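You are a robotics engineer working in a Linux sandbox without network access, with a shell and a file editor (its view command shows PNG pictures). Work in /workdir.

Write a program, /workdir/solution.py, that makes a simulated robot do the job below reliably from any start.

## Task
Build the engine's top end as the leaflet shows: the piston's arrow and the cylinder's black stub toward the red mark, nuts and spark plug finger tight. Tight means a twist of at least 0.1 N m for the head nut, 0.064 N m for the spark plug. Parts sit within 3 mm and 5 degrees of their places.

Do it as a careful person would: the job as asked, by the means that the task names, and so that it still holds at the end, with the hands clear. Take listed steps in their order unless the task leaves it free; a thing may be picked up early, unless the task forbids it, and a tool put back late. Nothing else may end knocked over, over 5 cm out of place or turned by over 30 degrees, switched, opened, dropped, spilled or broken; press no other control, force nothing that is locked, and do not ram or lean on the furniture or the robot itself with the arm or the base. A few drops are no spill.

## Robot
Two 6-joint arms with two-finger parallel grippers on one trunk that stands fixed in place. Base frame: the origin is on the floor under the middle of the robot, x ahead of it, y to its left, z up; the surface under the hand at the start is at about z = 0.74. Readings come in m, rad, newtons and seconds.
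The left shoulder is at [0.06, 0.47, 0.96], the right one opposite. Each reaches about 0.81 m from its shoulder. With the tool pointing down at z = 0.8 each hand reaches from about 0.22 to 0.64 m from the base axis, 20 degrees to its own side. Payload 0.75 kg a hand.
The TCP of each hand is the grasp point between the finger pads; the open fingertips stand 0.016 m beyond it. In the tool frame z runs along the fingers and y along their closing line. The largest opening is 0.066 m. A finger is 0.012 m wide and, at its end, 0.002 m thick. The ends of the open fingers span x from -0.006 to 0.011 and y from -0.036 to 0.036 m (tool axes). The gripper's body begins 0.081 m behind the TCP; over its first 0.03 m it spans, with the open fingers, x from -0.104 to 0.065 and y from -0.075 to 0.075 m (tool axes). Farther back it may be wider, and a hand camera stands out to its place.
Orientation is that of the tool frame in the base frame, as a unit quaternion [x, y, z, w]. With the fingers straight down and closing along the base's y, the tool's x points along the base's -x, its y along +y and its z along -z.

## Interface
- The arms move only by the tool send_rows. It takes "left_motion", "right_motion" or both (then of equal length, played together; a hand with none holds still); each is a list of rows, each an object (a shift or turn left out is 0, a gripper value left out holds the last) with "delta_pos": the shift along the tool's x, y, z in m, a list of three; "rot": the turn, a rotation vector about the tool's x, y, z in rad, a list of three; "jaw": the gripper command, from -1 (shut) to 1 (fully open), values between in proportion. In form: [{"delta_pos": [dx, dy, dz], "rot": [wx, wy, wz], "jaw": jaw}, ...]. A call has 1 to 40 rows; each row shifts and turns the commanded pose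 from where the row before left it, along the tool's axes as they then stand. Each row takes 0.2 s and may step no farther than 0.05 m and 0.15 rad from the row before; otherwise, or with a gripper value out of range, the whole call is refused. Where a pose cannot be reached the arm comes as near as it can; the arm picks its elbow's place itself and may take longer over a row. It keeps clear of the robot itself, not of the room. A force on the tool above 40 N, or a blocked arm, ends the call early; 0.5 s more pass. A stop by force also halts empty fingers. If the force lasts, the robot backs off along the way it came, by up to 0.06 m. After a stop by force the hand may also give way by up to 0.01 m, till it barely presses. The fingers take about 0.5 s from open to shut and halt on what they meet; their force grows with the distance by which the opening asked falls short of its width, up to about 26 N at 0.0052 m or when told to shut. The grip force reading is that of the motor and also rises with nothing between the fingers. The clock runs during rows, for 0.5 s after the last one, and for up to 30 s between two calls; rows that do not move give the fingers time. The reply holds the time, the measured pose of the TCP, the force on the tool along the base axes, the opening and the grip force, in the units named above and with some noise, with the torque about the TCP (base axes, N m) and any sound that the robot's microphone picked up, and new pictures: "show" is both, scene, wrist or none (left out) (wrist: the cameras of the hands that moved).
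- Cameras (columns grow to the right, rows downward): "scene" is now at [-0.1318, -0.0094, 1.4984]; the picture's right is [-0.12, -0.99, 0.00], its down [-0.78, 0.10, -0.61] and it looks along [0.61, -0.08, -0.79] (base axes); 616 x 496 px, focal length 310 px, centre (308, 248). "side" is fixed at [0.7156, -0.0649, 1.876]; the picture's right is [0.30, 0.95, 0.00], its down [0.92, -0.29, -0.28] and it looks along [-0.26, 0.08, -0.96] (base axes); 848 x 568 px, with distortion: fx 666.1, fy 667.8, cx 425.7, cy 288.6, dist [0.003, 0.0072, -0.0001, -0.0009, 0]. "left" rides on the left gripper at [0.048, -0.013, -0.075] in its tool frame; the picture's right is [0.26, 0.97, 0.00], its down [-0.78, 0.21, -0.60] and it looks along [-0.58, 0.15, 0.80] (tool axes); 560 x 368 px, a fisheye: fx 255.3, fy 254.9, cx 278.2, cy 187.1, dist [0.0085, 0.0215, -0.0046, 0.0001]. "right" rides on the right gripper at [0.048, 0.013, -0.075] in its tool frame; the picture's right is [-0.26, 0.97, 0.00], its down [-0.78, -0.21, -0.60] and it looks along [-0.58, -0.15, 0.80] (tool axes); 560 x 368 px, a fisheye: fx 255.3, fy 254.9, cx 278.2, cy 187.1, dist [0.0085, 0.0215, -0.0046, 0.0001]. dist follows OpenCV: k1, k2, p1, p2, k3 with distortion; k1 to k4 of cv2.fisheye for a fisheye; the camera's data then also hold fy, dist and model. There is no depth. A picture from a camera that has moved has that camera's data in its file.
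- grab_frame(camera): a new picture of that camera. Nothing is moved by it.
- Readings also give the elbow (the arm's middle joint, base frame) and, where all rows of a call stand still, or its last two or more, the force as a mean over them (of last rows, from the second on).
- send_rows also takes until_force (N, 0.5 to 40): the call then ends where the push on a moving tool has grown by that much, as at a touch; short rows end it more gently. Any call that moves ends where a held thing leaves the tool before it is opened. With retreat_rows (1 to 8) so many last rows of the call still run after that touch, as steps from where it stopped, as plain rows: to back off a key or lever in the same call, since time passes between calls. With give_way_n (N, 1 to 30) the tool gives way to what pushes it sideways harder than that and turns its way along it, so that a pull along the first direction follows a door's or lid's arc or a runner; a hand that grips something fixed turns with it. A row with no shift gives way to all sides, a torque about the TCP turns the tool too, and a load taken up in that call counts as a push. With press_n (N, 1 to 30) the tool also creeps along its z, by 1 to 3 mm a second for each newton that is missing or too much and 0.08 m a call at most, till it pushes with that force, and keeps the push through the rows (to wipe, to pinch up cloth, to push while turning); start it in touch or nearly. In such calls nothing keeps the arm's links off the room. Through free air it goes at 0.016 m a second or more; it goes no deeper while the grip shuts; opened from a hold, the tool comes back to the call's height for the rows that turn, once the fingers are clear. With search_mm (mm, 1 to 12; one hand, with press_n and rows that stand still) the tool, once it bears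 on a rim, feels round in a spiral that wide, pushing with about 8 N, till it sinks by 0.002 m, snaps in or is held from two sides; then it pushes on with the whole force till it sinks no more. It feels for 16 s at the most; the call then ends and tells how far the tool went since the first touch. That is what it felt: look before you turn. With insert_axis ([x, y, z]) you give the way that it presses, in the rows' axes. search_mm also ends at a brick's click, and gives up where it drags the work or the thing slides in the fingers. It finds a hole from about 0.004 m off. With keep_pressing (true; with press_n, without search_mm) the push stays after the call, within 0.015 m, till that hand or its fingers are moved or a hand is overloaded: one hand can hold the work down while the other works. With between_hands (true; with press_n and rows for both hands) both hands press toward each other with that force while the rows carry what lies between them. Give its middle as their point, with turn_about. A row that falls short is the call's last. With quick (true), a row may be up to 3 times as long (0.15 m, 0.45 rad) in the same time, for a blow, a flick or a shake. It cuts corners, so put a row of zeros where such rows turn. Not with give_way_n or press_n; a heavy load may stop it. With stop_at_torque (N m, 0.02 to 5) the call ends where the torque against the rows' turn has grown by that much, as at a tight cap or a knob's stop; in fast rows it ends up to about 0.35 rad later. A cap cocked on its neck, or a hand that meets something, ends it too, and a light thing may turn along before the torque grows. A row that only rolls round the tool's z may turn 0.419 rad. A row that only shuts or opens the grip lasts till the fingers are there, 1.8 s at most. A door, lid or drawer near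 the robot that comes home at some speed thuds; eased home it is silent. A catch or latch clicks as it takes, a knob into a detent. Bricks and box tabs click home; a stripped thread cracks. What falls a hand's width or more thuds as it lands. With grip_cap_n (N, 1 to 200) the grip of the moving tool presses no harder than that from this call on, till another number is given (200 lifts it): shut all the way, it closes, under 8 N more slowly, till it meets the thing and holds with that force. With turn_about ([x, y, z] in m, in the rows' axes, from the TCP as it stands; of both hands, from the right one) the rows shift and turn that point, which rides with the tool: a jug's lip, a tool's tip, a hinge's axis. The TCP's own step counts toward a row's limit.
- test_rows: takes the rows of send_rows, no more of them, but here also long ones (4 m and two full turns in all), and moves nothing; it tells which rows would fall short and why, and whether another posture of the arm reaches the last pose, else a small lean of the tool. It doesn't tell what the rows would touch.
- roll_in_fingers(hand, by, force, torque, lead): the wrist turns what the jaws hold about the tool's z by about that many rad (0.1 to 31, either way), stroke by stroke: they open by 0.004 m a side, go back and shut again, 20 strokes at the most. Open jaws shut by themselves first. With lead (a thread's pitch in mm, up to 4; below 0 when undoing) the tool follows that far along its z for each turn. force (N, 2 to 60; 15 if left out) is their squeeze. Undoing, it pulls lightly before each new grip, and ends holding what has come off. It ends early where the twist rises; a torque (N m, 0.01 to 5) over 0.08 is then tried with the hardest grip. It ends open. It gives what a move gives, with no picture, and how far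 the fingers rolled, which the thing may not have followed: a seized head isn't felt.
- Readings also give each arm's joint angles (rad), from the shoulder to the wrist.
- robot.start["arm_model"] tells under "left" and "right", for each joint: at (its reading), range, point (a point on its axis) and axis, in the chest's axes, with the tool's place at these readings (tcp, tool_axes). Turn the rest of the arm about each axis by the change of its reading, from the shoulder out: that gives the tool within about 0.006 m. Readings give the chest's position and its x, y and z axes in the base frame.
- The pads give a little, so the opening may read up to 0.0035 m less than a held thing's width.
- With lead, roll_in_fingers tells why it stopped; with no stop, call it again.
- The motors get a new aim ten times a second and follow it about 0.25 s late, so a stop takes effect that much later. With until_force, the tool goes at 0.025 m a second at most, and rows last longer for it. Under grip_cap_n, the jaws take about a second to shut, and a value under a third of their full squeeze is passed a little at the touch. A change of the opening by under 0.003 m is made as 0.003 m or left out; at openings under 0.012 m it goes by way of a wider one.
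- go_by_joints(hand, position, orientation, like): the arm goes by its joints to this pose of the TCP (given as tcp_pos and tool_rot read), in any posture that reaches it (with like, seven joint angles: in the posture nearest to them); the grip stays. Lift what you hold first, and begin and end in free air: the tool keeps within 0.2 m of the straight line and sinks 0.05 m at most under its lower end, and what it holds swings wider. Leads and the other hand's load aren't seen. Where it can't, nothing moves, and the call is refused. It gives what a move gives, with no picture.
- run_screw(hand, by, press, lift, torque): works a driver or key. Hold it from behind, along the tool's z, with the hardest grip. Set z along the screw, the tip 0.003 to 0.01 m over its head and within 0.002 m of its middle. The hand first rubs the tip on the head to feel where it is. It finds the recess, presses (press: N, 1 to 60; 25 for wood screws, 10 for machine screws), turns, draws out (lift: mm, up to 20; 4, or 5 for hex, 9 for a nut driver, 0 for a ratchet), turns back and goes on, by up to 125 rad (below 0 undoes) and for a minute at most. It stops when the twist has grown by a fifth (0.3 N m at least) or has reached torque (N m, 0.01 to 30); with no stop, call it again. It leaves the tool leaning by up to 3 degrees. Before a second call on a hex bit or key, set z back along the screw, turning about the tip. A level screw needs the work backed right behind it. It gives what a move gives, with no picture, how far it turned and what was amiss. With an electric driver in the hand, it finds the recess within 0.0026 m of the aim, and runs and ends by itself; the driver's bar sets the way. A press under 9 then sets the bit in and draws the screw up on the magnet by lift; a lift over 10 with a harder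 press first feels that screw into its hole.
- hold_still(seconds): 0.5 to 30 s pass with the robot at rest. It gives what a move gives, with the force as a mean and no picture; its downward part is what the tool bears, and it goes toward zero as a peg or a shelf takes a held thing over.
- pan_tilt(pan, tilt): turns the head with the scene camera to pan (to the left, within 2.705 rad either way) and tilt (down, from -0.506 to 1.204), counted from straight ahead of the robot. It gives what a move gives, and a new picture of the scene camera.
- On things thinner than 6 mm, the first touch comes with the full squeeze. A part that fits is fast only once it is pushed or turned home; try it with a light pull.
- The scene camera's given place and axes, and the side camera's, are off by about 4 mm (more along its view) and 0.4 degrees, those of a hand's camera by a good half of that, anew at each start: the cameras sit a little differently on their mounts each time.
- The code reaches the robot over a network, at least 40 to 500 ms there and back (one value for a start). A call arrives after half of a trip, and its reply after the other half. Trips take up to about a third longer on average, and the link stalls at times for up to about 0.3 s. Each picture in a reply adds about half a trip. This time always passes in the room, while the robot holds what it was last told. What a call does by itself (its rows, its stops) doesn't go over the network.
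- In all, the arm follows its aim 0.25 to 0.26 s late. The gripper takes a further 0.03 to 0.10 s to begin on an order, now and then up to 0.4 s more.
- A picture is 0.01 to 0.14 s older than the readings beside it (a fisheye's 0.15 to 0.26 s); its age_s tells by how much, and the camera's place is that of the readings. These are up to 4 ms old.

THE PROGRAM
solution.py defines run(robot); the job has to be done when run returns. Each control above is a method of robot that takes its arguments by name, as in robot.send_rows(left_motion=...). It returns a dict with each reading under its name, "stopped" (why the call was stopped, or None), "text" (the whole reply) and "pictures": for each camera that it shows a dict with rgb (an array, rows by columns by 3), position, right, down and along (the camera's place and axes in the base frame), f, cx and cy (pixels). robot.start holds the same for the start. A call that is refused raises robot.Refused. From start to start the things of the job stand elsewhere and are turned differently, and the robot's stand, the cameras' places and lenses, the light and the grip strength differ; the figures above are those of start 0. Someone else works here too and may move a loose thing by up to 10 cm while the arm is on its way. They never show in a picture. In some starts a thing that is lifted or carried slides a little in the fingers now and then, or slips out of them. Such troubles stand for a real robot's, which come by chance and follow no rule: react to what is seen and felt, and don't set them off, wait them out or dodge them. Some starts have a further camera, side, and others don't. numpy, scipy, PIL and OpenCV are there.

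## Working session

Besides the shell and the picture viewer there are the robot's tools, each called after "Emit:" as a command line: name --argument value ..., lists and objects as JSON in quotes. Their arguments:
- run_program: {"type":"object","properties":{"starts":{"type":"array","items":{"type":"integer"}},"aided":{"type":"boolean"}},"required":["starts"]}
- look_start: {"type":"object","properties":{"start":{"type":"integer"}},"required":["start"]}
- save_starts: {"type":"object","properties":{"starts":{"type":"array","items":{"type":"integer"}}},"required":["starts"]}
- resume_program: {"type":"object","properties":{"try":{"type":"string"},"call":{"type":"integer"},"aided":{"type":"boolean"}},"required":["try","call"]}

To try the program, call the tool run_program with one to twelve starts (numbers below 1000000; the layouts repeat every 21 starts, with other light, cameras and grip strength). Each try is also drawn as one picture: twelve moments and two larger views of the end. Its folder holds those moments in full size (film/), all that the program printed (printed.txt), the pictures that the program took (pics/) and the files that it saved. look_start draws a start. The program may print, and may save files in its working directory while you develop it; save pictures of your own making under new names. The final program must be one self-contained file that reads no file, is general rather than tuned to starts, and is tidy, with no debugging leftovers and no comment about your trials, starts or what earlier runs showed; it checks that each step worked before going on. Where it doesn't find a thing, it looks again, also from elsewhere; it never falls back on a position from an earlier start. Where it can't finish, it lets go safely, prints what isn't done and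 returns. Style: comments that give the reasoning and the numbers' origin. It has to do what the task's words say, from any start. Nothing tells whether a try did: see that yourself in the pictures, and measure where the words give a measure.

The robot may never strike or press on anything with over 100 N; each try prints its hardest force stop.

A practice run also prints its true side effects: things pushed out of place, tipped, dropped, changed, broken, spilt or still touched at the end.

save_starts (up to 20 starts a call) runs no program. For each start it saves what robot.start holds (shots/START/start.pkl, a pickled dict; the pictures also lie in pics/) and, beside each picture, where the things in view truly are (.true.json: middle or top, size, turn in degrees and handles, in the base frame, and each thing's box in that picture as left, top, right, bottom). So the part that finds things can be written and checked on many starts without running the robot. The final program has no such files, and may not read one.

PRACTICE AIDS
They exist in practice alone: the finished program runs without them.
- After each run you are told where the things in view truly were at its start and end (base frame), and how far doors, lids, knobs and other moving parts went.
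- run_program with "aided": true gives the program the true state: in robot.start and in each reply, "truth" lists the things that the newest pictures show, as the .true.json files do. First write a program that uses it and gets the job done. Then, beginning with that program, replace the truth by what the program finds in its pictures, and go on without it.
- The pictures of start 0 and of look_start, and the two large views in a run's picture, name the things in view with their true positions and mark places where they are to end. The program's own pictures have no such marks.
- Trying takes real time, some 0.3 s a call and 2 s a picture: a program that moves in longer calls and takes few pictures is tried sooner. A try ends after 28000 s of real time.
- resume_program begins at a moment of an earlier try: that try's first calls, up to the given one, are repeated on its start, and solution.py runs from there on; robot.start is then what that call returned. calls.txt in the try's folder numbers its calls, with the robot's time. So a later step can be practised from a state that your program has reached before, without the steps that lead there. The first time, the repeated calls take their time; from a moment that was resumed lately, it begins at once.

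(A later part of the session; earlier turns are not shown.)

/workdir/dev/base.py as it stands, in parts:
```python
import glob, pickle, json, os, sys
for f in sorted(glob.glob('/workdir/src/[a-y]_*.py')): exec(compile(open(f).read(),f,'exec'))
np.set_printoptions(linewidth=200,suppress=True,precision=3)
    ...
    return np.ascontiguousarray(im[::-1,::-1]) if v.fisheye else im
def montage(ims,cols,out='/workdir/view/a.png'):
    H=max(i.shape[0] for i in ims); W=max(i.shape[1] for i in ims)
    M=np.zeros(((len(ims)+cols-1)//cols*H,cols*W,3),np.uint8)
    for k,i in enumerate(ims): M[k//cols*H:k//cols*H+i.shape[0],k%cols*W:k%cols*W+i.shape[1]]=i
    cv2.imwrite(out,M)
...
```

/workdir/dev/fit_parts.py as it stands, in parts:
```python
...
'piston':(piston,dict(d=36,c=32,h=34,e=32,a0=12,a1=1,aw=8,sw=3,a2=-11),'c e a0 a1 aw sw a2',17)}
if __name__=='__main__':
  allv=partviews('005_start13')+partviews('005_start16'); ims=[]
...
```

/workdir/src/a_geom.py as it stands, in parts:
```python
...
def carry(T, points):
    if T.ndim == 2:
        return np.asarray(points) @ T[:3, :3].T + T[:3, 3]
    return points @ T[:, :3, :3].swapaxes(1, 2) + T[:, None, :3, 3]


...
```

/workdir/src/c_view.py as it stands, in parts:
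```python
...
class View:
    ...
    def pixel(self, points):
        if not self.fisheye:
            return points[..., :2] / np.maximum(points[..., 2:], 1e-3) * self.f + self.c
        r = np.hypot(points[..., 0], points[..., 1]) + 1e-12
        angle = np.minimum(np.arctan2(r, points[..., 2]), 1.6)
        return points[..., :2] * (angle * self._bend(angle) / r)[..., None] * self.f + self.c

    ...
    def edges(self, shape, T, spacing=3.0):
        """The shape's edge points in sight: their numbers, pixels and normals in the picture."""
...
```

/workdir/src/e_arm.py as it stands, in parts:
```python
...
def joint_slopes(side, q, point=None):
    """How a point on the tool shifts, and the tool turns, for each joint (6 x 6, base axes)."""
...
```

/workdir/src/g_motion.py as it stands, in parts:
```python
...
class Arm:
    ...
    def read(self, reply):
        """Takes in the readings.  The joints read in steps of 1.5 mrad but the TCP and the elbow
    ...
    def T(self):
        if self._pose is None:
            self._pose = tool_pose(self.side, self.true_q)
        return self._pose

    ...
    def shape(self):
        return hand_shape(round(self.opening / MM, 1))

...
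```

View /workdir/runs/006_start13/film.png

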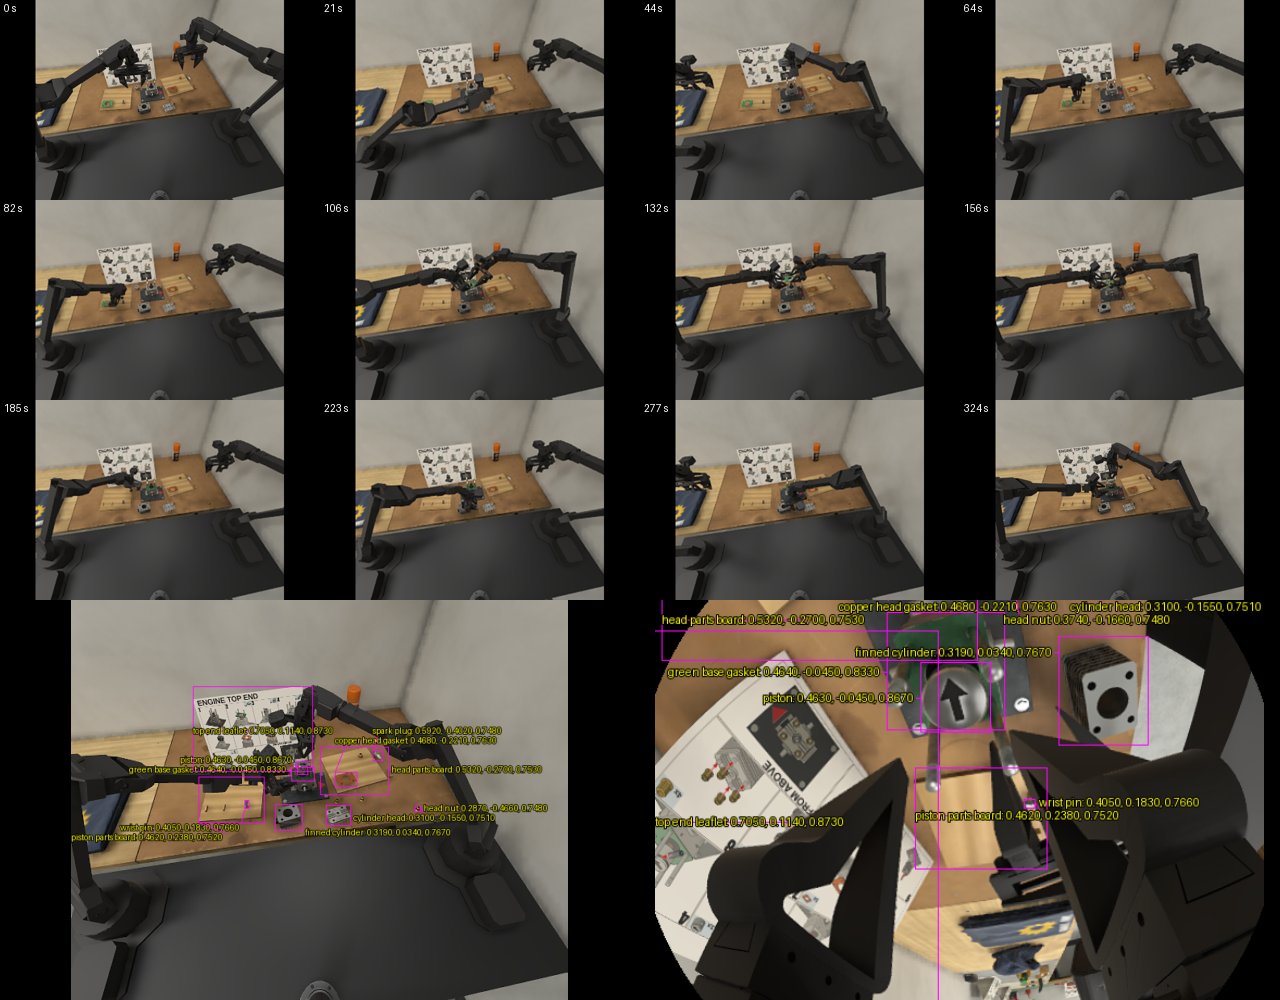

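```bash
cd /workdir; cat dev/base.py; cat > dev/ov.py <<'EOF'
"""usage: ov.py run_start pic[:what] ... [-s scale] [-r radius_px] [-n]  overlay of the fits on the pictures"""
import sys,pickle,glob
exec(''.join(open(f).read() for f in sorted(glob.glob('/workdir/src/[a-y]_*.py'))))
np.set_printoptions(linewidth=200,suppress=True,precision=3)
def load(run): return pickle.load(open('/workdir/runs/%s/dev.pkl'%run,'rb'))
def view_of(D,name):
    p=dict(D['pics'][name]); p['rgb']=cv2.imdecode(p['rgb'],1); return View(p)
def overlay(D,name,what=None,scale=2,rad=None,plain=False,gain=1.0):
    v=view_of(D,name); fits=[f for f in D['fits'] if f['pic']==name]
    im=cv2.resize(np.clip(255*(v.rgb/255.)**(1/gain),0,255).astype(np.uint8),None,fx=scale,fy=scale,interpolation=cv2.INTER_CUBIC)
    mid=None
    for f in fits:
        sh=eval(f['shape']); v.covers=[(eval(k),T) for k,T in f['covers'] if k]
        i,uv,n=v.edges(sh,f['T'],2.5)
        if what and what in f['what']: mid=v.pixel(carry(f['T'],sh.middle if f['what']!='engine' else np.array([0,0,.13])))
        if plain: continue
        for p in (uv+0.5)*scale-0.5: cv2.circle(im,(int(round(p[0])),int(round(p[1]))),0 if scale<4 else 1,(0,255,0) if f['good'] else (255,0,0),-1)
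    if rad and mid is not None:
        c=(np.clip(mid,rad,[v.width-rad,v.height-rad])*scale).astype(int); r=int(rad*scale); im=im[max(c[1]-r,0):c[1]+r,max(c[0]-r,0):c[0]+r].copy()
    cv2.putText(im,name,(4,14),0,0.5,(255,255,0),1); return im
def montage(ims,path='/workdir/view/a.png',width=1700):
    h=max(i.shape[0] for i in ims); w=max(i.shape[1] for i in ims); n=max(1,min(len(ims),width//w))
    out=np.zeros((h*((len(ims)+n-1)//n),w*n,3),np.uint8)
    for k,i in enumerate(ims): out[k//n*h:k//n*h+i.shape[0],k%n*w:k%n*w+i.shape[1]]=i
    cv2.imwrite(path,out[...,::-1])
if __name__=='__main__':
    import argparse
    ap=argparse.ArgumentParser(); ap.add_argument('items',nargs='+'); ap.add_argument('-s',type=float,default=1.4); ap.add_argument('-r',type=int); ap.add_argument('-n',action='store_true'); ap.add_argument('-g',type=float,default=1.0); ap.add_argument('-w')
    a=ap.parse_args(); ims=[]
    for it in a.items:
        if '_start' in it: D=load(it); continue
        name,_,what=it.partition(':')
        for nm in ([name] if '_' in name else [k for k in D['pics'] if k.startswith(name+'_')]):
            ims.append(overlay(D,nm,what or a.w,a.s,a.r,a.n,a.g))
    montage(ims)
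EOF
python dev/ov.py 006_start13 183 194 198 -w piston -s 3 -r 90 -n -g 1.3
```

```text
import glob, pickle, json, os, sys
for f in sorted(glob.glob('/workdir/src/[a-y]_*.py')): exec(compile(open(f).read(),f,'exec'))
np.set_printoptions(linewidth=200,suppress=True,precision=3)
def log(run): return pickle.load(open(f'/workdir/runs/{run}/log.pkl','rb'))
def draw(v,items,scale=2,crop=None,extra=()):
    im=cv2.resize(v.rgb[...,::-1],None,fx=scale,fy=scale,interpolation=cv2.INTER_CUBIC)
    for k,(sh,T) in enumerate(items):
        v.covers=[(a,b) for j,(a,b) in enumerate(items) if j!=k]+list(extra); i,uv,n=v.edges(sh,T,4.0/scale+1.5)
        for p in uv: cv2.circle(im,tuple(np.rint(((p+0.5)*scale-0.5)*16).astype(int)),12,[(0,255,0),(255,0,255),(255,255,0),(0,0,255)][k%4],-1,cv2.LINE_AA,4)
    if crop is not None:
        c=np.rint(np.array(crop)*scale).astype(int); im=cv2.copyMakeBorder(im,600,600,600,600,0)[600+c[1]:600+c[3],600+c[0]:600+c[2]]
    return np.ascontiguousarray(im[::-1,::-1]) if v.fisheye else im
def montage(ims,cols,out='/workdir/view/a.png'):
    H=max(i.shape[0] for i in ims); W=max(i.shape[1] for i in ims)
    M=np.zeros(((len(ims)+cols-1)//cols*H,cols*W,3),np.uint8)
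    for k,i in enumerate(ims): M[k//cols*H:k//cols*H+i.shape[0],k%cols*W:k%cols*W+i.shape[1]]=i
    cv2.imwrite(out,M)
def label(im,t): cv2.putText(im,t,(4,14),0,0.45,(0,255,255),1,cv2.LINE_AA); return im
def rough_fingers(v):
    m=(v.soft.max(2)<60).astype(np.uint8); m=cv2.morphologyEx(m,cv2.MORPH_OPEN,np.ones((3,3),np.uint8))
    poly=[np.array([(560,368),(445,368),(448,330),(359,133),(360,120),(560,170)]),np.array([(0,368),(185,368),(205,175),(195,156),(20,255)])]
    m=np.zeros_like(v.clear)
    for p in poly:
        if v.hand=='left': p=np.c_[556-p[:,0],p[:,1]]
        cv2.fillPoly(m,[p.astype(np.int32)],1)
    v.clear[cv2.dilate(m,np.ones((15,15),np.uint8))>0]=0
def views(run):
    out=[]; last=None
    for e in log(run):
        r=e[2]
        if 'left_tcp_pos' in r: last=r
        for c,p in r.get('pictures',{}).items():
            if c in('left','right') and e[0]!='start':
                v=View(p); v.hand=c; v.reply=last; v.truth=r.get('truth'); v.cmd=e[3]; out.append(v)
    return out
def bundle(build,par,free,vs,Ts,iters=6,width=1.0,prior_mm=2.0):
    """joint fit of shape parameters and one pose per view"""
    par=dict(par)
    for it in range(iters):
        sh=build(par); n=len(free); H=np.eye(n)/prior_mm**2; g=np.zeros(n)
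        alt=[]
        for k in free:
            for eps in (1e-3,-1e-3):
                s2=build({**par,k:par[k]+eps})
                if len(s2.point)==len(sh.point): break
            alt.append((s2.point-sh.point)/eps)
        sc=[]
        for j,v in enumerate(vs):
            f=v.fit(sh,Ts[j],doubt(10,5),width=width); Ts[j]=f.T; sc.append(f.score)
            m=v.match(sh,f.T,width)
            if m is None: continue
            i,nrm,miss,w,_=m; J=v.slopes(sh.point[i],nrm,f.T)
            K=np.stack([(J[:,:3]*a[i]).sum(1) for a in alt],1)
            A=J.T@(J*w[:,None])+np.linalg.inv(doubt(10,5)); B=J.T@(K*w[:,None])
            H+=K.T@(K*w[:,None])-B.T@np.linalg.solve(A,B); g+=K.T@(w*miss)-B.T@np.linalg.solve(A,J.T@(w*miss))
        d=np.linalg.solve(H,g)
        for k,x in zip(free,d): par[k]+=x
    print('score',np.round(np.mean(sc),3),{k:(round(float(par[k]),2),round(float(s),2)) for k,s in zip(free,np.sqrt(np.diag(np.linalg.inv(H))))})
    return par
```

View /workdir/view/a.png

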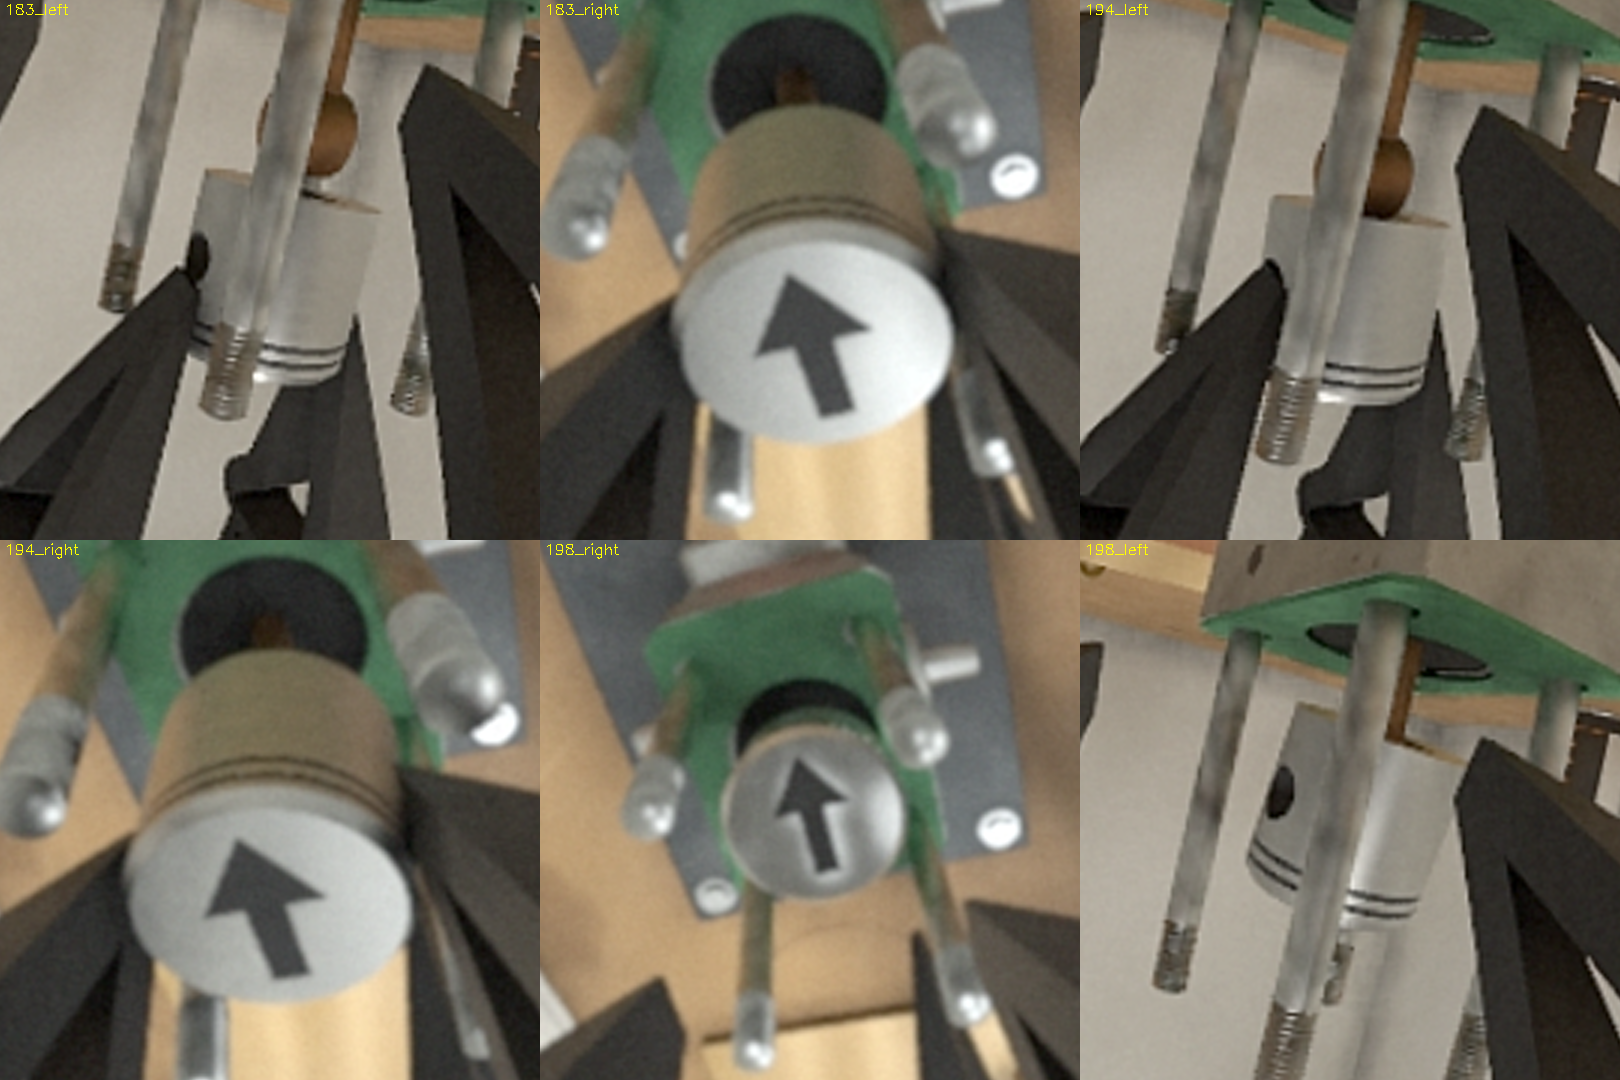

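```bash
cd /workdir; cat > dev/sends.py <<'EOF'
import sys; sys.argv,args=sys.argv[:1],sys.argv[1:]
exec(open('/workdir/dev/ov.py').read().split("if __name__")[0])
D=load(args[0]); a,b=int(args[1]),int(args[2]); side=args[3] if len(args)>3 else 'right'
f=lambda v,p='%5.1f':' '.join(p%x for x in v)
last=None
for s in D['sends']:
    if s['side']!=side: continue
    if a<=s['call']<=b and last is not None:
        print('%3d r%-2d'%(s['call'],s['rows']),'daim',f((s['aim']-last['aim'])*1e3),'|dq',f((s['q']-s['q0'])*1e3),'|lag',f((s['aim']-s['q'])*1e3),'|F',f(s['reply'][side+'_contact_force'],'%4.1f'))
    last=s
EOF
python dev/sends.py 006_start13 64 108; python dev/sends.py 006_start13 173 193
```

```text
 64 r1  daim  16.5   2.5  -2.7   1.5  -6.7  -9.9 |dq  11.4   1.8   0.1   1.5  -6.8  -3.5 |lag   4.4   7.4  -1.6   8.7  -5.8  -7.0 |F -10.8 -8.3  2.5
 65 r1  daim   0.0   0.0   0.0   3.4  12.2  -2.1 |dq   3.4   1.0  -1.1   1.5   0.8  -4.0 |lag   1.0   6.4  -0.5  10.6   5.6  -5.1 |F -5.4 -5.1  2.2
 66 r2  daim -12.0 -25.1  11.3   0.0   3.4  10.1 |dq  -7.5   0.4   4.2   7.0   4.0  -2.4 |lag  -3.6 -19.1   6.6   3.6   5.0   7.5 |F 10.3  8.6 -1.6
 67 r3  daim  14.5  40.7   6.4  20.6 -19.9 -36.8 |dq   7.8  17.0   5.9  19.0  -6.9 -25.8 |lag   3.1   4.6   7.1   5.2  -8.0  -3.4 |F -1.7 -2.7  4.8
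 68 r2  daim   0.0 -30.3   0.0 -22.5  -9.3  20.1 |dq   3.3   0.4   0.9 -15.3 -15.9  12.1 |lag  -0.2 -26.0   6.1  -1.9  -1.4   4.6 |F  9.3  5.4 -3.8
 69 r1  daim   0.0  -8.5   0.0 -13.0  -1.8   8.1 |dq  -0.3  -0.6  -0.1 -10.2   0.1   4.1 |lag   0.1 -34.0   6.2  -4.7  -3.3   8.7 |F 13.3  8.7 -5.7
 70 r1  daim   0.0  -7.1   0.0  -2.5  -1.9   4.7 |dq  -0.1  -9.1   0.7  -5.9  -3.7  10.6 |lag   0.2 -32.0   5.5  -1.2  -1.5   2.7 |F 13.8  8.0 -5.4
 71 r1  daim   0.0   0.0   4.0  14.4   0.0 -15.5 |dq   0.2  -0.3   0.1  -0.9   0.0   1.6 |lag   0.0 -31.7   9.5  14.0  -1.5 -14.4 |F 10.6  4.7 -5.4
 72 r1  daim   0.0   0.0   3.8   9.7  -1.0  -8.7 |dq   0.4   0.0   0.1  12.1  -0.1 -15.8 |lag  -0.4 -31.7  13.1  11.6  -2.4  -7.4 |F 15.2  8.8 -4.0
 73 r1  daim   0.0   0.0   5.6   0.0  -4.1  11.5 |dq  -0.5  -0.8   9.9   8.3  -3.1   5.1 |lag   0.2 -30.9   8.7   3.4  -3.4  -0.9 |F 15.5  9.7 -5.4
 74 r1  daim   0.0   0.0   0.0   0.0   0.0   0.0 |dq   0.2  -0.4   0.8  -3.2  -1.4   3.3 |lag  -0.0 -30.5   8.0   6.5  -2.0  -4.2 |F 14.5  9.7 -4.6
 75 r1  daim   0.0   0.0   0.0  10.8  -4.4 -16.6 |dq   0.4  -1.6   1.1   8.7  -0.3 -11.9 |lag  -0.4 -28.9   6.9   8.6  -6.1  -8.9 |F  5.1  4.6 -4.3
 76 r2  daim   0.0   0.0   0.0 -14.4  -5.1  -2.6 |dq  -0.1  -0.6   0.4  -7.2  -3.3  -5.0 |lag  -0.3 -28.3   6.5   1.3  -7.9  -6.5 |F  9.7  6.6 -3.7
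 77 r2  daim   0.0  32.5   0.0  13.8  -1.3  -0.3 |dq  -0.1   0.2   1.4  10.0  -5.0  -7.1 |lag  -0.2   4.1   5.2   5.1  -4.2   0.3 |F -2.1 -2.3  4.8
 78 r1  daim   0.0   0.0   6.7   3.6   0.0  -7.5 |dq  -0.3   2.0   6.3   7.6  -0.5 -10.6 |lag   0.1   2.1   5.5   1.2  -3.8   3.3 |F  4.2  2.1  4.7
 79 r2  daim   0.0 -35.9   0.0   3.2  -1.5   9.8 |dq   0.2  -1.1   0.9  -3.0  -1.2  13.9 |lag  -0.1 -32.7   4.6   7.4  -4.1  -0.7 |F  5.7  3.8 -6.4
 80 r1  daim   0.0  -1.9   0.0   7.2  -1.1  -9.9 |dq  -0.0  -1.9   0.8   8.7  -2.9  -4.7 |lag  -0.1 -32.6   3.9   5.8  -2.3  -5.9 |F 13.7  7.9 -4.4
 81 r2  daim   0.0   0.0   0.0   0.0  13.2  -6.8 |dq   0.2  -2.9  -0.5  -0.3   2.3  -4.5 |lag  -0.3 -29.7   4.4   6.1   8.5  -8.2 |F 13.8  8.7 -5.9
 82 r1  daim   0.0   0.0   0.0   0.0   0.0   0.0 |dq   0.1  -0.4   0.4   0.2   0.2  -0.0 |lag  -0.4 -29.3   4.0   5.9   8.3  -8.1 |F 13.4  8.3 -5.7
 83 r3  daim  -9.5  53.8 -25.5  -9.0  23.0  -6.5 |dq  -6.3  18.6 -14.7  -5.6  24.8 -16.3 |lag  -3.6   5.9  -6.8   2.5   6.5   1.7 |F -14.5 -8.1  1.4
 84 r3  daim   7.5   8.7  15.6  16.1 -15.9 -16.0 |dq   0.7   5.9   1.0  12.6  -4.3  -9.3 |lag   3.2   8.7   7.8   5.9  -5.2  -5.0 |F  3.1  0.9  5.1
 85 r2  daim   0.0   3.9   1.8   4.7  -2.0  -7.0 |dq   1.2   3.3   5.1   6.3  -7.1 -12.5 |lag   2.0   9.2   4.5   4.4  -0.1   0.5 |F  4.4  0.1  5.4
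 86 r2  daim  -7.6   5.3   2.3   6.5  -0.1  -9.6 |dq  -1.6   7.0   0.1   4.0   1.0  -4.7 |lag  -4.0   7.5   6.7   6.9  -1.3  -4.4 |F -0.5  1.5  5.0
 87 r2  daim   0.4   6.0   2.4   7.4  -5.6 -10.8 |dq   0.4   5.9   0.2   8.6  -0.9  -9.3 |lag  -3.9   7.6   8.9   5.6  -5.9  -5.8 |F  2.1  0.4  5.8
 88 r2  daim   0.0   4.2   1.6   5.1  -2.0  -7.4 |dq  -0.6   4.3   1.3   4.9  -1.3  -7.0 |lag  -3.3   7.5   9.3   5.7  -6.6  -6.3 |F  1.6  0.5  7.4
 89 r2  daim   0.6   4.1   1.5   4.9  -1.9  -7.1 |dq   0.7   2.8   2.5   4.8  -3.0  -6.8 |lag  -3.4   8.9   8.3   5.9  -5.5  -6.6 |F  1.5 -0.3  6.2
 90 r2  daim  -0.1   3.5   1.2   4.1  -1.6  -6.0 |dq  -0.3   2.7   1.0   4.2  -0.3  -5.2 |lag  -3.2   9.7   8.5   5.9  -6.8  -7.5 |F  1.1  0.1  6.7
 91 r2  daim   0.2   8.8   2.5  -1.3  -1.9  -4.2 |dq  -0.5  10.9   4.5   3.1  -5.6 -10.3 |lag  -2.5   7.7   6.6   1.5  -3.1  -1.3 |F  2.5  1.8  4.3
 92 r2  daim   6.3  10.6   3.3  18.2  -5.5 -23.2 |dq   2.9  11.1   2.1  13.8  -8.7 -22.2 |lag   0.9   7.1   7.8   5.8   0.2  -2.4 |F  2.8  0.4  5.2
 93 r2  daim  -7.6   9.1   2.3  13.2  -4.0 -17.5 |dq  -2.7  11.8   1.4   7.8   0.0 -15.5 |lag  -3.9   4.4   8.7  11.2  -3.8  -4.4 |F -0.2  1.0  4.7
 94 r2  daim   0.5  11.1   2.4  13.8  -4.2 -19.1 |dq  -0.2   6.2   3.1  18.4  -2.8 -16.7 |lag  -3.3   9.2   8.0   6.7  -5.3  -6.7 |F  1.4  1.0  6.0
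 95 r2  daim   7.0   4.5   0.9   5.7  -1.6  -7.7 |dq   1.8   4.0   1.9   7.1  -5.9 -11.7 |lag   2.0   9.7   7.0   5.3  -1.0  -2.7 |F  2.2 -1.7  6.5
 96 r2  daim  -7.5   4.5   0.8   5.2   0.2  -7.3 |dq  -1.1   9.4  -0.4   4.6   0.8  -4.9 |lag  -4.4   4.8   8.1   5.9  -1.6  -5.0 |F -0.5  0.5  4.5
 97 r2  daim  -0.0   8.9   1.4   9.9  -4.6 -13.9 |dq   0.0   6.6   2.6  12.6  -1.4 -14.6 |lag  -4.5   7.1   6.9   3.1  -4.7  -4.4 |F  2.7  1.9  4.3
 98 r2  daim  -0.1   6.4   0.9   6.9  -1.9  -9.7 |dq   0.2   6.8   0.2   7.5  -2.5 -10.6 |lag  -4.8   6.6   7.6   2.6  -4.2  -3.5 |F  2.5  2.2  5.1
 99 r2  daim  -0.3   6.4   0.7   6.8  -1.9  -9.6 |dq  -0.7   4.6   1.5   6.9  -0.8  -8.4 |lag  -4.3   8.4   6.9   2.5  -5.2  -4.6 |F  2.0  0.5  5.6
100 r2  daim   0.4   4.7   0.5   5.0  -1.3  -7.0 |dq   0.4   7.2   0.5   7.6  -1.5 -10.4 |lag  -4.3   5.9   6.9  -0.2  -5.0  -1.2 |F  2.7  2.2  5.1
101 r2  daim   0.0   7.0   0.6   7.3  -1.9 -10.3 |dq  -0.3   7.9   0.7   8.6  -2.6 -12.4 |lag  -4.0   5.1   6.8  -1.4  -4.3   0.9 |F  2.0  0.7  4.8
102 r2  daim   0.3   7.9   0.5   8.1  -2.1 -11.4 |dq  -0.0  10.1   1.2  10.0  -2.6 -11.9 |lag  -3.6   2.9   6.1  -3.3  -3.7   1.3 |F -0.9 -1.1  5.3
103 r2  daim   0.3  10.7   0.4  10.8  -2.6 -15.2 |dq   0.0   9.5   0.1  10.2  -2.1 -13.9 |lag  -3.3   4.1   6.4  -2.6  -4.2   0.1 |F -0.7 -0.9  5.2
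104 r1  daim   0.3   2.3   0.1  -2.9  -0.5   2.2 |dq   0.0   0.4   0.2  -6.0  -1.7   5.5 |lag  -3.1   6.0   6.3   0.4  -3.0  -3.3 |F -2.9 -2.1  4.6
105 r1  daim   0.2   0.0   0.0  -0.2  -0.0  -5.3 |dq   0.1   0.1  -0.1  -0.4  -0.1   1.5 |lag  -2.9   5.9   6.4   0.7  -2.9 -10.1 |F -2.9 -1.8  5.1
106 r1  daim   0.2   6.4   1.6  -3.5  -1.5   0.0 |dq  -0.0   0.2   0.2   1.8  -0.2  -1.9 |lag  -2.7  12.1   7.8  -4.7  -4.2  -8.2 |F -4.5 -3.6  8.5
107 r1  daim   0.2   6.4   1.6  -3.8  -1.4  -0.0 |dq  -0.1   0.2   0.1  -0.4  -0.1   7.0 |lag  -2.3  18.3   9.4  -8.2  -5.5 -15.2 |F -1.0 -2.2  9.1
108 r1  daim   5.8   6.4   1.6  -3.8  -1.3   0.0 |dq   0.1   0.4  -0.9  -1.9  -0.4   5.2 |lag   3.4  24.3  11.9 -10.0  -6.3 -20.3 |F -10.6 -8.6 13.8
173 r2  daim   0.0 -35.2  20.5   0.9   0.0  -1.4 |dq   0.3  -2.5  25.3   1.1  -7.6  -0.9 |lag  -4.0 -49.0  21.3   4.3  -9.2  -1.1 |F 24.0 24.5  5.0
174 r3  daim  -0.8 -34.4  34.6  -5.5 -42.7   1.5 |dq  -0.5 -28.5  31.5  -2.3 -33.1   1.0 |lag  -4.3 -54.9  24.3   1.1 -18.8  -0.6 |F -1.2 -0.7 -8.6
175 r2  daim   0.0  -4.9   0.0  -4.5  27.2   0.2 |dq  -1.0 -11.1   9.9  -2.2  14.7   0.4 |lag  -3.2 -48.7  14.4  -1.1  -6.2  -0.8 |F  3.9  5.9 -5.5
176 r9  daim   0.3  32.6 181.1   8.8 -196.5 -31.8 |dq  -0.3  -5.0 170.8  -0.2 -187.2 -25.3 |lag  -2.6 -11.1  24.8   7.8 -15.5  -7.2 |F  5.8  5.7  4.8
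177 r1  daim   0.0   0.0   7.3   4.5   0.0   0.0 |dq  -0.1   0.8   9.8   6.8  -3.5  -2.0 |lag  -2.5 -11.9  22.2   5.5 -12.1  -5.3 |F  6.5  7.2  3.4
178 r2  daim  -3.5 -38.2   1.5   0.0   0.0   0.0 |dq  -1.7  -6.9  11.4   0.6  -6.3  -2.0 |lag  -4.3 -43.1  12.3   4.9  -5.7  -3.3 |F 22.1 21.7  0.6
179 r1  daim   0.0  -0.8   0.0   1.8 -12.2   0.0 |dq  -0.2  -1.0  -6.6  -0.0  -1.4   0.5 |lag  -4.1 -42.9  18.9   6.7 -16.5  -3.8 |F -4.7 -4.2 -7.4
180 r1  daim   0.0   0.0  -0.7   2.4   0.0   0.0 |dq  -0.2  -0.2   2.2   6.8  -4.3  -3.7 |lag  -3.9 -42.6  16.1   2.3 -12.2  -0.1 |F 21.3 22.2  1.2
181 r1  daim   0.0  -1.5   8.0 -11.0   0.0   2.9 |dq   0.1  -4.3  17.2  -8.5  -8.0   3.7 |lag  -4.0 -39.9   6.9  -0.1  -4.2  -1.0 |F 21.6 22.6  1.0
182 r1  daim   0.0  -1.8   0.0   7.7   0.0  -7.8 |dq  -0.4  -1.0   0.5   5.0   0.1 -10.6 |lag  -3.5 -40.7   6.4   2.6  -4.4   1.8 |F 12.6 14.4 -1.8
183 r1  daim   0.0   0.0   0.0   0.0   0.0   0.0 |dq  -0.6  -1.4   1.2   2.1  -0.5  -0.4 |lag  -2.9 -39.3   5.2   0.5  -3.9   2.1 |F 13.3 13.7 -2.3
184 r3  daim   8.4  54.8 -21.1  -7.9  10.5  13.1 |dq   2.9  19.0 -23.4  -5.8  12.7  14.3 |lag   2.6  -3.5   7.5  -1.5  -6.1   1.0 |F -17.8 -20.3 -4.2
185 r3  daim  -0.2   1.9  15.1   0.3 -22.4  -4.0 |dq   2.8   4.0   0.6   2.1 -21.1   1.3 |lag  -0.5  -5.7  22.1  -3.4  -7.4  -4.3 |F 15.1 14.5 11.9
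186 r4  daim  -6.9 -36.0   4.5   0.1   5.6  -0.8 |dq  -2.2 -12.4  20.2  -3.0  -5.0  -6.5 |lag  -5.2 -29.4   6.3  -0.3   3.2   1.4 |F 20.6 21.7  3.8
187 r3  daim   0.0  43.4  -5.5  -0.8   2.5   2.6 |dq  -0.3   3.3  -5.6  -0.7   5.2   7.1 |lag  -4.9  10.7   6.4  -0.4   0.4  -3.0 |F -5.3 -2.7  7.0
188 r2  daim  -0.6   6.8   7.9   2.1  -0.2  -2.5 |dq  -0.2   0.5  -0.4   1.3  -0.0  -1.9 |lag  -5.2  16.9  14.7   0.4   0.3  -3.7 |F  8.9  9.7 15.4
189 r2  daim  -0.3   6.7   2.0  -1.4   0.2  -0.1 |dq  -0.9   3.1  -5.3   0.6   5.2  -0.2 |lag  -4.7  20.6  21.9  -1.6  -4.6  -3.5 |F  2.4  2.5 14.3
190 r3  daim   0.5   6.8   2.1  -3.6 -11.1  -0.1 |dq  -0.5   3.9   2.0  -4.4 -11.9   0.2 |lag  -3.7  23.4  22.0  -0.8  -3.9  -3.8 |F  8.6  8.7 17.0
191 r2  daim   7.5 -11.7   3.1   5.3   2.1  -1.1 |dq  -0.7  -3.4   6.2   1.8  -3.4   0.1 |lag   4.5  15.0  18.9   2.7   1.7  -5.0 |F 15.7 14.5 16.5
192 r2  daim   0.0   6.6   1.4  -0.9   0.9   0.0 |dq   0.3   0.8   0.5  -0.6  -0.2  -0.4 |lag   4.1  20.9  19.8   2.4   2.7  -4.5 |F 14.1 12.4 17.6
193 r2  daim  -0.0   7.0   3.1  -0.8  -1.1  -0.2 |dq   0.1   2.5   0.3   1.2  -0.4  -1.4 |lag   4.1  25.3  22.6   0.4   2.0  -3.3 |F  8.7  6.9 18.4
```

```bash
cd /workdir; cat > dev/sends.py <<'EOF'
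import sys; sys.argv,args=sys.argv[:1],sys.argv[1:]
exec(open('/workdir/dev/ov.py').read().split("if __name__")[0])
D=load(args[0]); a,b=int(args[1]),int(args[2]); side=args[3] if len(args)>3 else 'right'
f=lambda v,p='%5.1f':' '.join(p%x for x in v)
last=None
for s in D['sends']:
    if s['side']!=side: continue
    if a<=s['call']<=b and last is not None:
        r=s['reply']; tau=-joint_slopes(side,s['q']).T@np.r_[r[side+'_contact_force'],r[side+'_ft_torque']]
        print('%3d r%-2d'%(s['call'],s['rows']),'daim',f((s['aim']-last['aim'])*1e3),'|dq',f((s['q']-s['q0'])*1e3),'|lag',f((s['aim']-s['q'])*1e3),'|tau',f(tau,'%5.2f'))
    last=s
print(s['q'])
EOF
python dev/sends.py 006_start13 64 82; python dev/sends.py 006_start13 173 193; grep -n "" runs/006_start13/calls.txt | sed -n 178,184p | cut -c1-400
```

```text
 64 r1  daim  16.5   2.5  -2.7   1.5  -6.7  -9.9 |dq  11.4   1.8   0.1   1.5  -6.8  -3.5 |lag   4.4   7.4  -1.6   8.7  -5.8  -7.0 |tau -1.41  0.92 -2.69  0.70 -2.21  0.06
 65 r1  daim   0.0   0.0   0.0   3.4  12.2  -2.1 |dq   3.4   1.0  -1.1   1.5   0.8  -4.0 |lag   1.0   6.4  -0.5  10.6   5.6  -5.1 |tau  0.03  1.15 -0.97  0.37 -0.63  0.03
 66 r2  daim -12.0 -25.1  11.3   0.0   3.4  10.1 |dq  -7.5   0.4   4.2   7.0   4.0  -2.4 |lag  -3.6 -19.1   6.6   3.6   5.0   7.5 |tau  1.05 -0.35  3.01 -0.56  2.22  0.13
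 67 r3  daim  14.5  40.7   6.4  20.6 -19.9 -36.8 |dq   7.8  17.0   5.9  19.0  -6.9 -25.8 |lag   3.1   4.6   7.1   5.2  -8.0  -3.4 |tau  0.03  2.41  0.76 -0.17 -0.73  0.05
 68 r2  daim   0.0 -30.3   0.0 -22.5  -9.3  20.1 |dq   3.3   0.4   0.9 -15.3 -15.9  12.1 |lag  -0.2 -26.0   6.1  -1.9  -1.4   4.6 |tau  1.51 -1.84  1.35 -0.30  1.41 -0.06
 69 r1  daim   0.0  -8.5   0.0 -13.0  -1.8   8.1 |dq  -0.3  -0.6  -0.1 -10.2   0.1   4.1 |lag   0.1 -34.0   6.2  -4.7  -3.3   8.7 |tau  1.98 -2.59  2.16 -0.43  2.32 -0.02
 70 r1  daim   0.0  -7.1   0.0  -2.5  -1.9   4.7 |dq  -0.1  -9.1   0.7  -5.9  -3.7  10.6 |lag   0.2 -32.0   5.5  -1.2  -1.5   2.7 |tau  2.34 -2.62  2.09 -0.40  2.25 -0.07
 71 r1  daim   0.0   0.0   4.0  14.4   0.0 -15.5 |dq   0.2  -0.3   0.1  -0.9   0.0   1.6 |lag   0.0 -31.7   9.5  14.0  -1.5 -14.4 |tau  2.32 -2.79  0.91 -0.08  1.68 -0.08
 72 r1  daim   0.0   0.0   3.8   9.7  -1.0  -8.7 |dq   0.4   0.0   0.1  12.1  -0.1 -15.8 |lag  -0.4 -31.7  13.1  11.6  -2.4  -7.4 |tau  2.51 -1.82  2.96 -0.39  2.48  0.09
 73 r1  daim   0.0   0.0   5.6   0.0  -4.1  11.5 |dq  -0.5  -0.8   9.9   8.3  -3.1   5.1 |lag   0.2 -30.9   8.7   3.4  -3.4  -0.9 |tau  2.40 -2.46  2.79 -0.58  2.57 -0.04
 74 r1  daim   0.0   0.0   0.0   0.0   0.0   0.0 |dq   0.2  -0.4   0.8  -3.2  -1.4   3.3 |lag  -0.0 -30.5   8.0   6.5  -2.0  -4.2 |tau  2.00 -2.08  2.82 -0.68  2.36 -0.10
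 75 r1  daim   0.0   0.0   0.0  10.8  -4.4 -16.6 |dq   0.4  -1.6   1.1   8.7  -0.3 -11.9 |lag  -0.4 -28.9   6.9   8.6  -6.1  -8.9 |tau  0.26 -2.22  0.20  0.12  0.95  0.05
 76 r2  daim   0.0   0.0   0.0 -14.4  -5.1  -2.6 |dq  -0.1  -0.6   0.4  -7.2  -3.3  -5.0 |lag  -0.3 -28.3   6.5   1.3  -7.9  -6.5 |tau  1.19 -1.86  1.56 -0.47  1.39 -0.14
 77 r2  daim   0.0  32.5   0.0  13.8  -1.3  -0.3 |dq  -0.1   0.2   1.4  10.0  -5.0  -7.1 |lag  -0.2   4.1   5.2   5.1  -4.2   0.3 |tau -0.10  2.54  0.87 -0.16 -0.53  0.09
 78 r1  daim   0.0   0.0   6.7   3.6   0.0  -7.5 |dq  -0.3   2.0   6.3   7.6  -0.5 -10.6 |lag   0.1   2.1   5.5   1.2  -3.8   3.3 |tau  0.54  2.64  2.73 -0.65  0.27  0.06
 79 r2  daim   0.0 -35.9   0.0   3.2  -1.5   9.8 |dq   0.2  -1.1   0.9  -3.0  -1.2  13.9 |lag  -0.1 -32.7   4.6   7.4  -4.1  -0.7 |tau  0.90 -3.30 -0.43  0.22  1.15 -0.01
 80 r1  daim   0.0  -1.9   0.0   7.2  -1.1  -9.9 |dq  -0.0  -1.9   0.8   8.7  -2.9  -4.7 |lag  -0.1 -32.6   3.9   5.8  -2.3  -5.9 |tau  2.24 -2.05  2.43 -0.30  2.19  0.08
 81 r2  daim   0.0   0.0   0.0   0.0  13.2  -6.8 |dq   0.2  -2.9  -0.5  -0.3   2.3  -4.5 |lag  -0.3 -29.7   4.4   6.1   8.5  -8.2 |tau  2.52 -2.66  2.26 -0.38  2.79 -0.04
 82 r1  daim   0.0   0.0   0.0   0.0   0.0   0.0 |dq   0.1  -0.4   0.4   0.2   0.2  -0.0 |lag  -0.4 -29.3   4.0   5.9   8.3  -8.1 |tau  2.50 -2.57  2.18 -0.33  2.72 -0.02
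[-0.798  0.569  1.778  1.065 -0.422 -0.791]
173 r2  daim   0.0 -35.2  20.5   0.9   0.0  -1.4 |dq   0.3  -2.5  25.3   1.1  -7.6  -0.9 |lag  -4.0 -49.0  21.3   4.3  -9.2  -1.1 |tau  0.74  3.11  7.21  0.08  6.91 -0.02
174 r3  daim  -0.8 -34.4  34.6  -5.5 -42.7   1.5 |dq  -0.5 -28.5  31.5  -2.3 -33.1   1.0 |lag  -4.3 -54.9  24.3   1.1 -18.8  -0.6 |tau -0.25 -4.72 -2.73 -0.02 -0.21  0.03
175 r2  daim   0.0  -4.9   0.0  -4.5  27.2   0.2 |dq  -1.0 -11.1   9.9  -2.2  14.7   0.4 |lag  -3.2 -48.7  14.4  -1.1  -6.2  -0.8 |tau -0.61 -2.88 -0.31 -0.20  1.57 -0.02
176 r9  daim   0.3  32.6 181.1   8.8 -196.5 -31.8 |dq  -0.3  -5.0 170.8  -0.2 -187.2 -25.3 |lag  -2.6 -11.1  24.8   7.8 -15.5  -7.2 |tau  0.20  2.85  3.00  0.03  1.43  0.02
177 r1  daim   0.0   0.0   7.3   4.5   0.0   0.0 |dq  -0.1   0.8   9.8   6.8  -3.5  -2.0 |lag  -2.5 -11.9  22.2   5.5 -12.1  -5.3 |tau -0.04  2.21  2.98 -0.03  1.78 -0.01
178 r2  daim  -3.5 -38.2   1.5   0.0   0.0   0.0 |dq  -1.7  -6.9  11.4   0.6  -6.3  -2.0 |lag  -4.3 -43.1  12.3   4.9  -5.7  -3.3 |tau  0.90  1.41  6.54  0.02  5.74 -0.03
179 r1  daim   0.0  -0.8   0.0   1.8 -12.2   0.0 |dq  -0.2  -1.0  -6.6  -0.0  -1.4   0.5 |lag  -4.1 -42.9  18.9   6.7 -16.5  -3.8 |tau -0.32 -4.29 -3.49  0.18 -1.16  0.02
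180 r1  daim   0.0   0.0  -0.7   2.4   0.0   0.0 |dq  -0.2  -0.2   2.2   6.8  -4.3  -3.7 |lag  -3.9 -42.6  16.1   2.3 -12.2  -0.1 |tau  0.37  1.65  6.61 -0.06  5.69 -0.00
181 r1  daim   0.0  -1.5   8.0 -11.0   0.0   2.9 |dq   0.1  -4.3  17.2  -8.5  -8.0   3.7 |lag  -4.0 -39.9   6.9  -0.1  -4.2  -1.0 |tau  0.24  1.75  6.88 -0.31  5.87  0.02
182 r1  daim   0.0  -1.8   0.0   7.7   0.0  -7.8 |dq  -0.4  -1.0   0.5   5.0   0.1 -10.6 |lag  -3.5 -40.7   6.4   2.6  -4.4   1.8 |tau -0.27 -0.29  3.46 -0.06  3.57  0.00
183 r1  daim   0.0   0.0   0.0   0.0   0.0   0.0 |dq  -0.6  -1.4   1.2   2.1  -0.5  -0.4 |lag  -2.9 -39.3   5.2   0.5  -3.9   2.1 |tau  0.30 -0.58  3.30  0.10  3.57  0.00
184 r3  daim   8.4  54.8 -21.1  -7.9  10.5  13.1 |dq   2.9  19.0 -23.4  -5.8  12.7  14.3 |lag   2.6  -3.5   7.5  -1.5  -6.1   1.0 |tau  0.39 -3.47 -6.92  0.36 -5.09  0.01
185 r3  daim  -0.2   1.9  15.1   0.3 -22.4  -4.0 |dq   2.8   4.0   0.6   2.1 -21.1   1.3 |lag  -0.5  -5.7  22.1  -3.4  -7.4  -4.3 |tau  0.74  7.53  7.97 -0.14  3.94  0.01
186 r4  daim  -6.9 -36.0   4.5   0.1   5.6  -0.8 |dq  -2.2 -12.4  20.2  -3.0  -5.0  -6.5 |lag  -5.2 -29.4   6.3  -0.3   3.2   1.4 |tau  0.29  3.36  7.48 -0.21  5.62 -0.04
187 r3  daim   0.0  43.4  -5.5  -0.8   2.5   2.6 |dq  -0.3   3.3  -5.6  -0.7   5.2   7.1 |lag  -4.9  10.7   6.4  -0.4   0.4  -3.0 |tau -1.27  3.83  1.09 -0.46 -0.89  0.04
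188 r2  daim  -0.6   6.8   7.9   2.1  -0.2  -2.5 |dq  -0.2   0.5  -0.4   1.3  -0.0  -1.9 |lag  -5.2  16.9  14.7   0.4   0.3  -3.7 |tau -0.04  9.26  7.55 -0.62  2.63 -0.06
189 r2  daim  -0.3   6.7   2.0  -1.4   0.2  -0.1 |dq  -0.9   3.1  -5.3   0.6   5.2  -0.2 |lag  -4.7  20.6  21.9  -1.6  -4.6  -3.5 |tau  0.01  8.22  5.15 -0.38  0.79 -0.03
190 r3  daim   0.5   6.8   2.1  -3.6 -11.1  -0.1 |dq  -0.5   3.9   2.0  -4.4 -11.9   0.2 |lag  -3.7  23.4  22.0  -0.8  -3.9  -3.8 |tau  0.22 10.18  7.87 -0.61  2.48 -0.09
191 r2  daim   7.5 -11.7   3.1   5.3   2.1  -1.1 |dq  -0.7  -3.4   6.2   1.8  -3.4   0.1 |lag   4.5  15.0  18.9   2.7   1.7  -5.0 |tau  0.99 10.38  9.75 -0.19  4.27 -0.05
192 r2  daim   0.0   6.6   1.4  -0.9   0.9   0.0 |dq   0.3   0.8   0.5  -0.6  -0.2  -0.4 |lag   4.1  20.9  19.8   2.4   2.7  -4.5 |tau  1.12 10.93  9.58 -0.35  3.83 -0.06
193 r2  daim  -0.0   7.0   3.1  -0.8  -1.1  -0.2 |dq   0.1   2.5   0.3   1.2  -0.4  -1.4 |lag   4.1  25.3  22.6   0.4   2.0  -3.3 |tau  0.97 11.09  8.22 -0.32  2.42 -0.04
[-0.798  0.569  1.778  1.065 -0.422 -0.791]
178:178 299.3 s send_rows
179:179 300.2 s send_rows
180:180 301.1 s send_rows
181:181 302.0 s send_rows
182:182 302.8 s send_rows
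183:183 303.7 s send_rows
184:184 305.7 s send_rows
```

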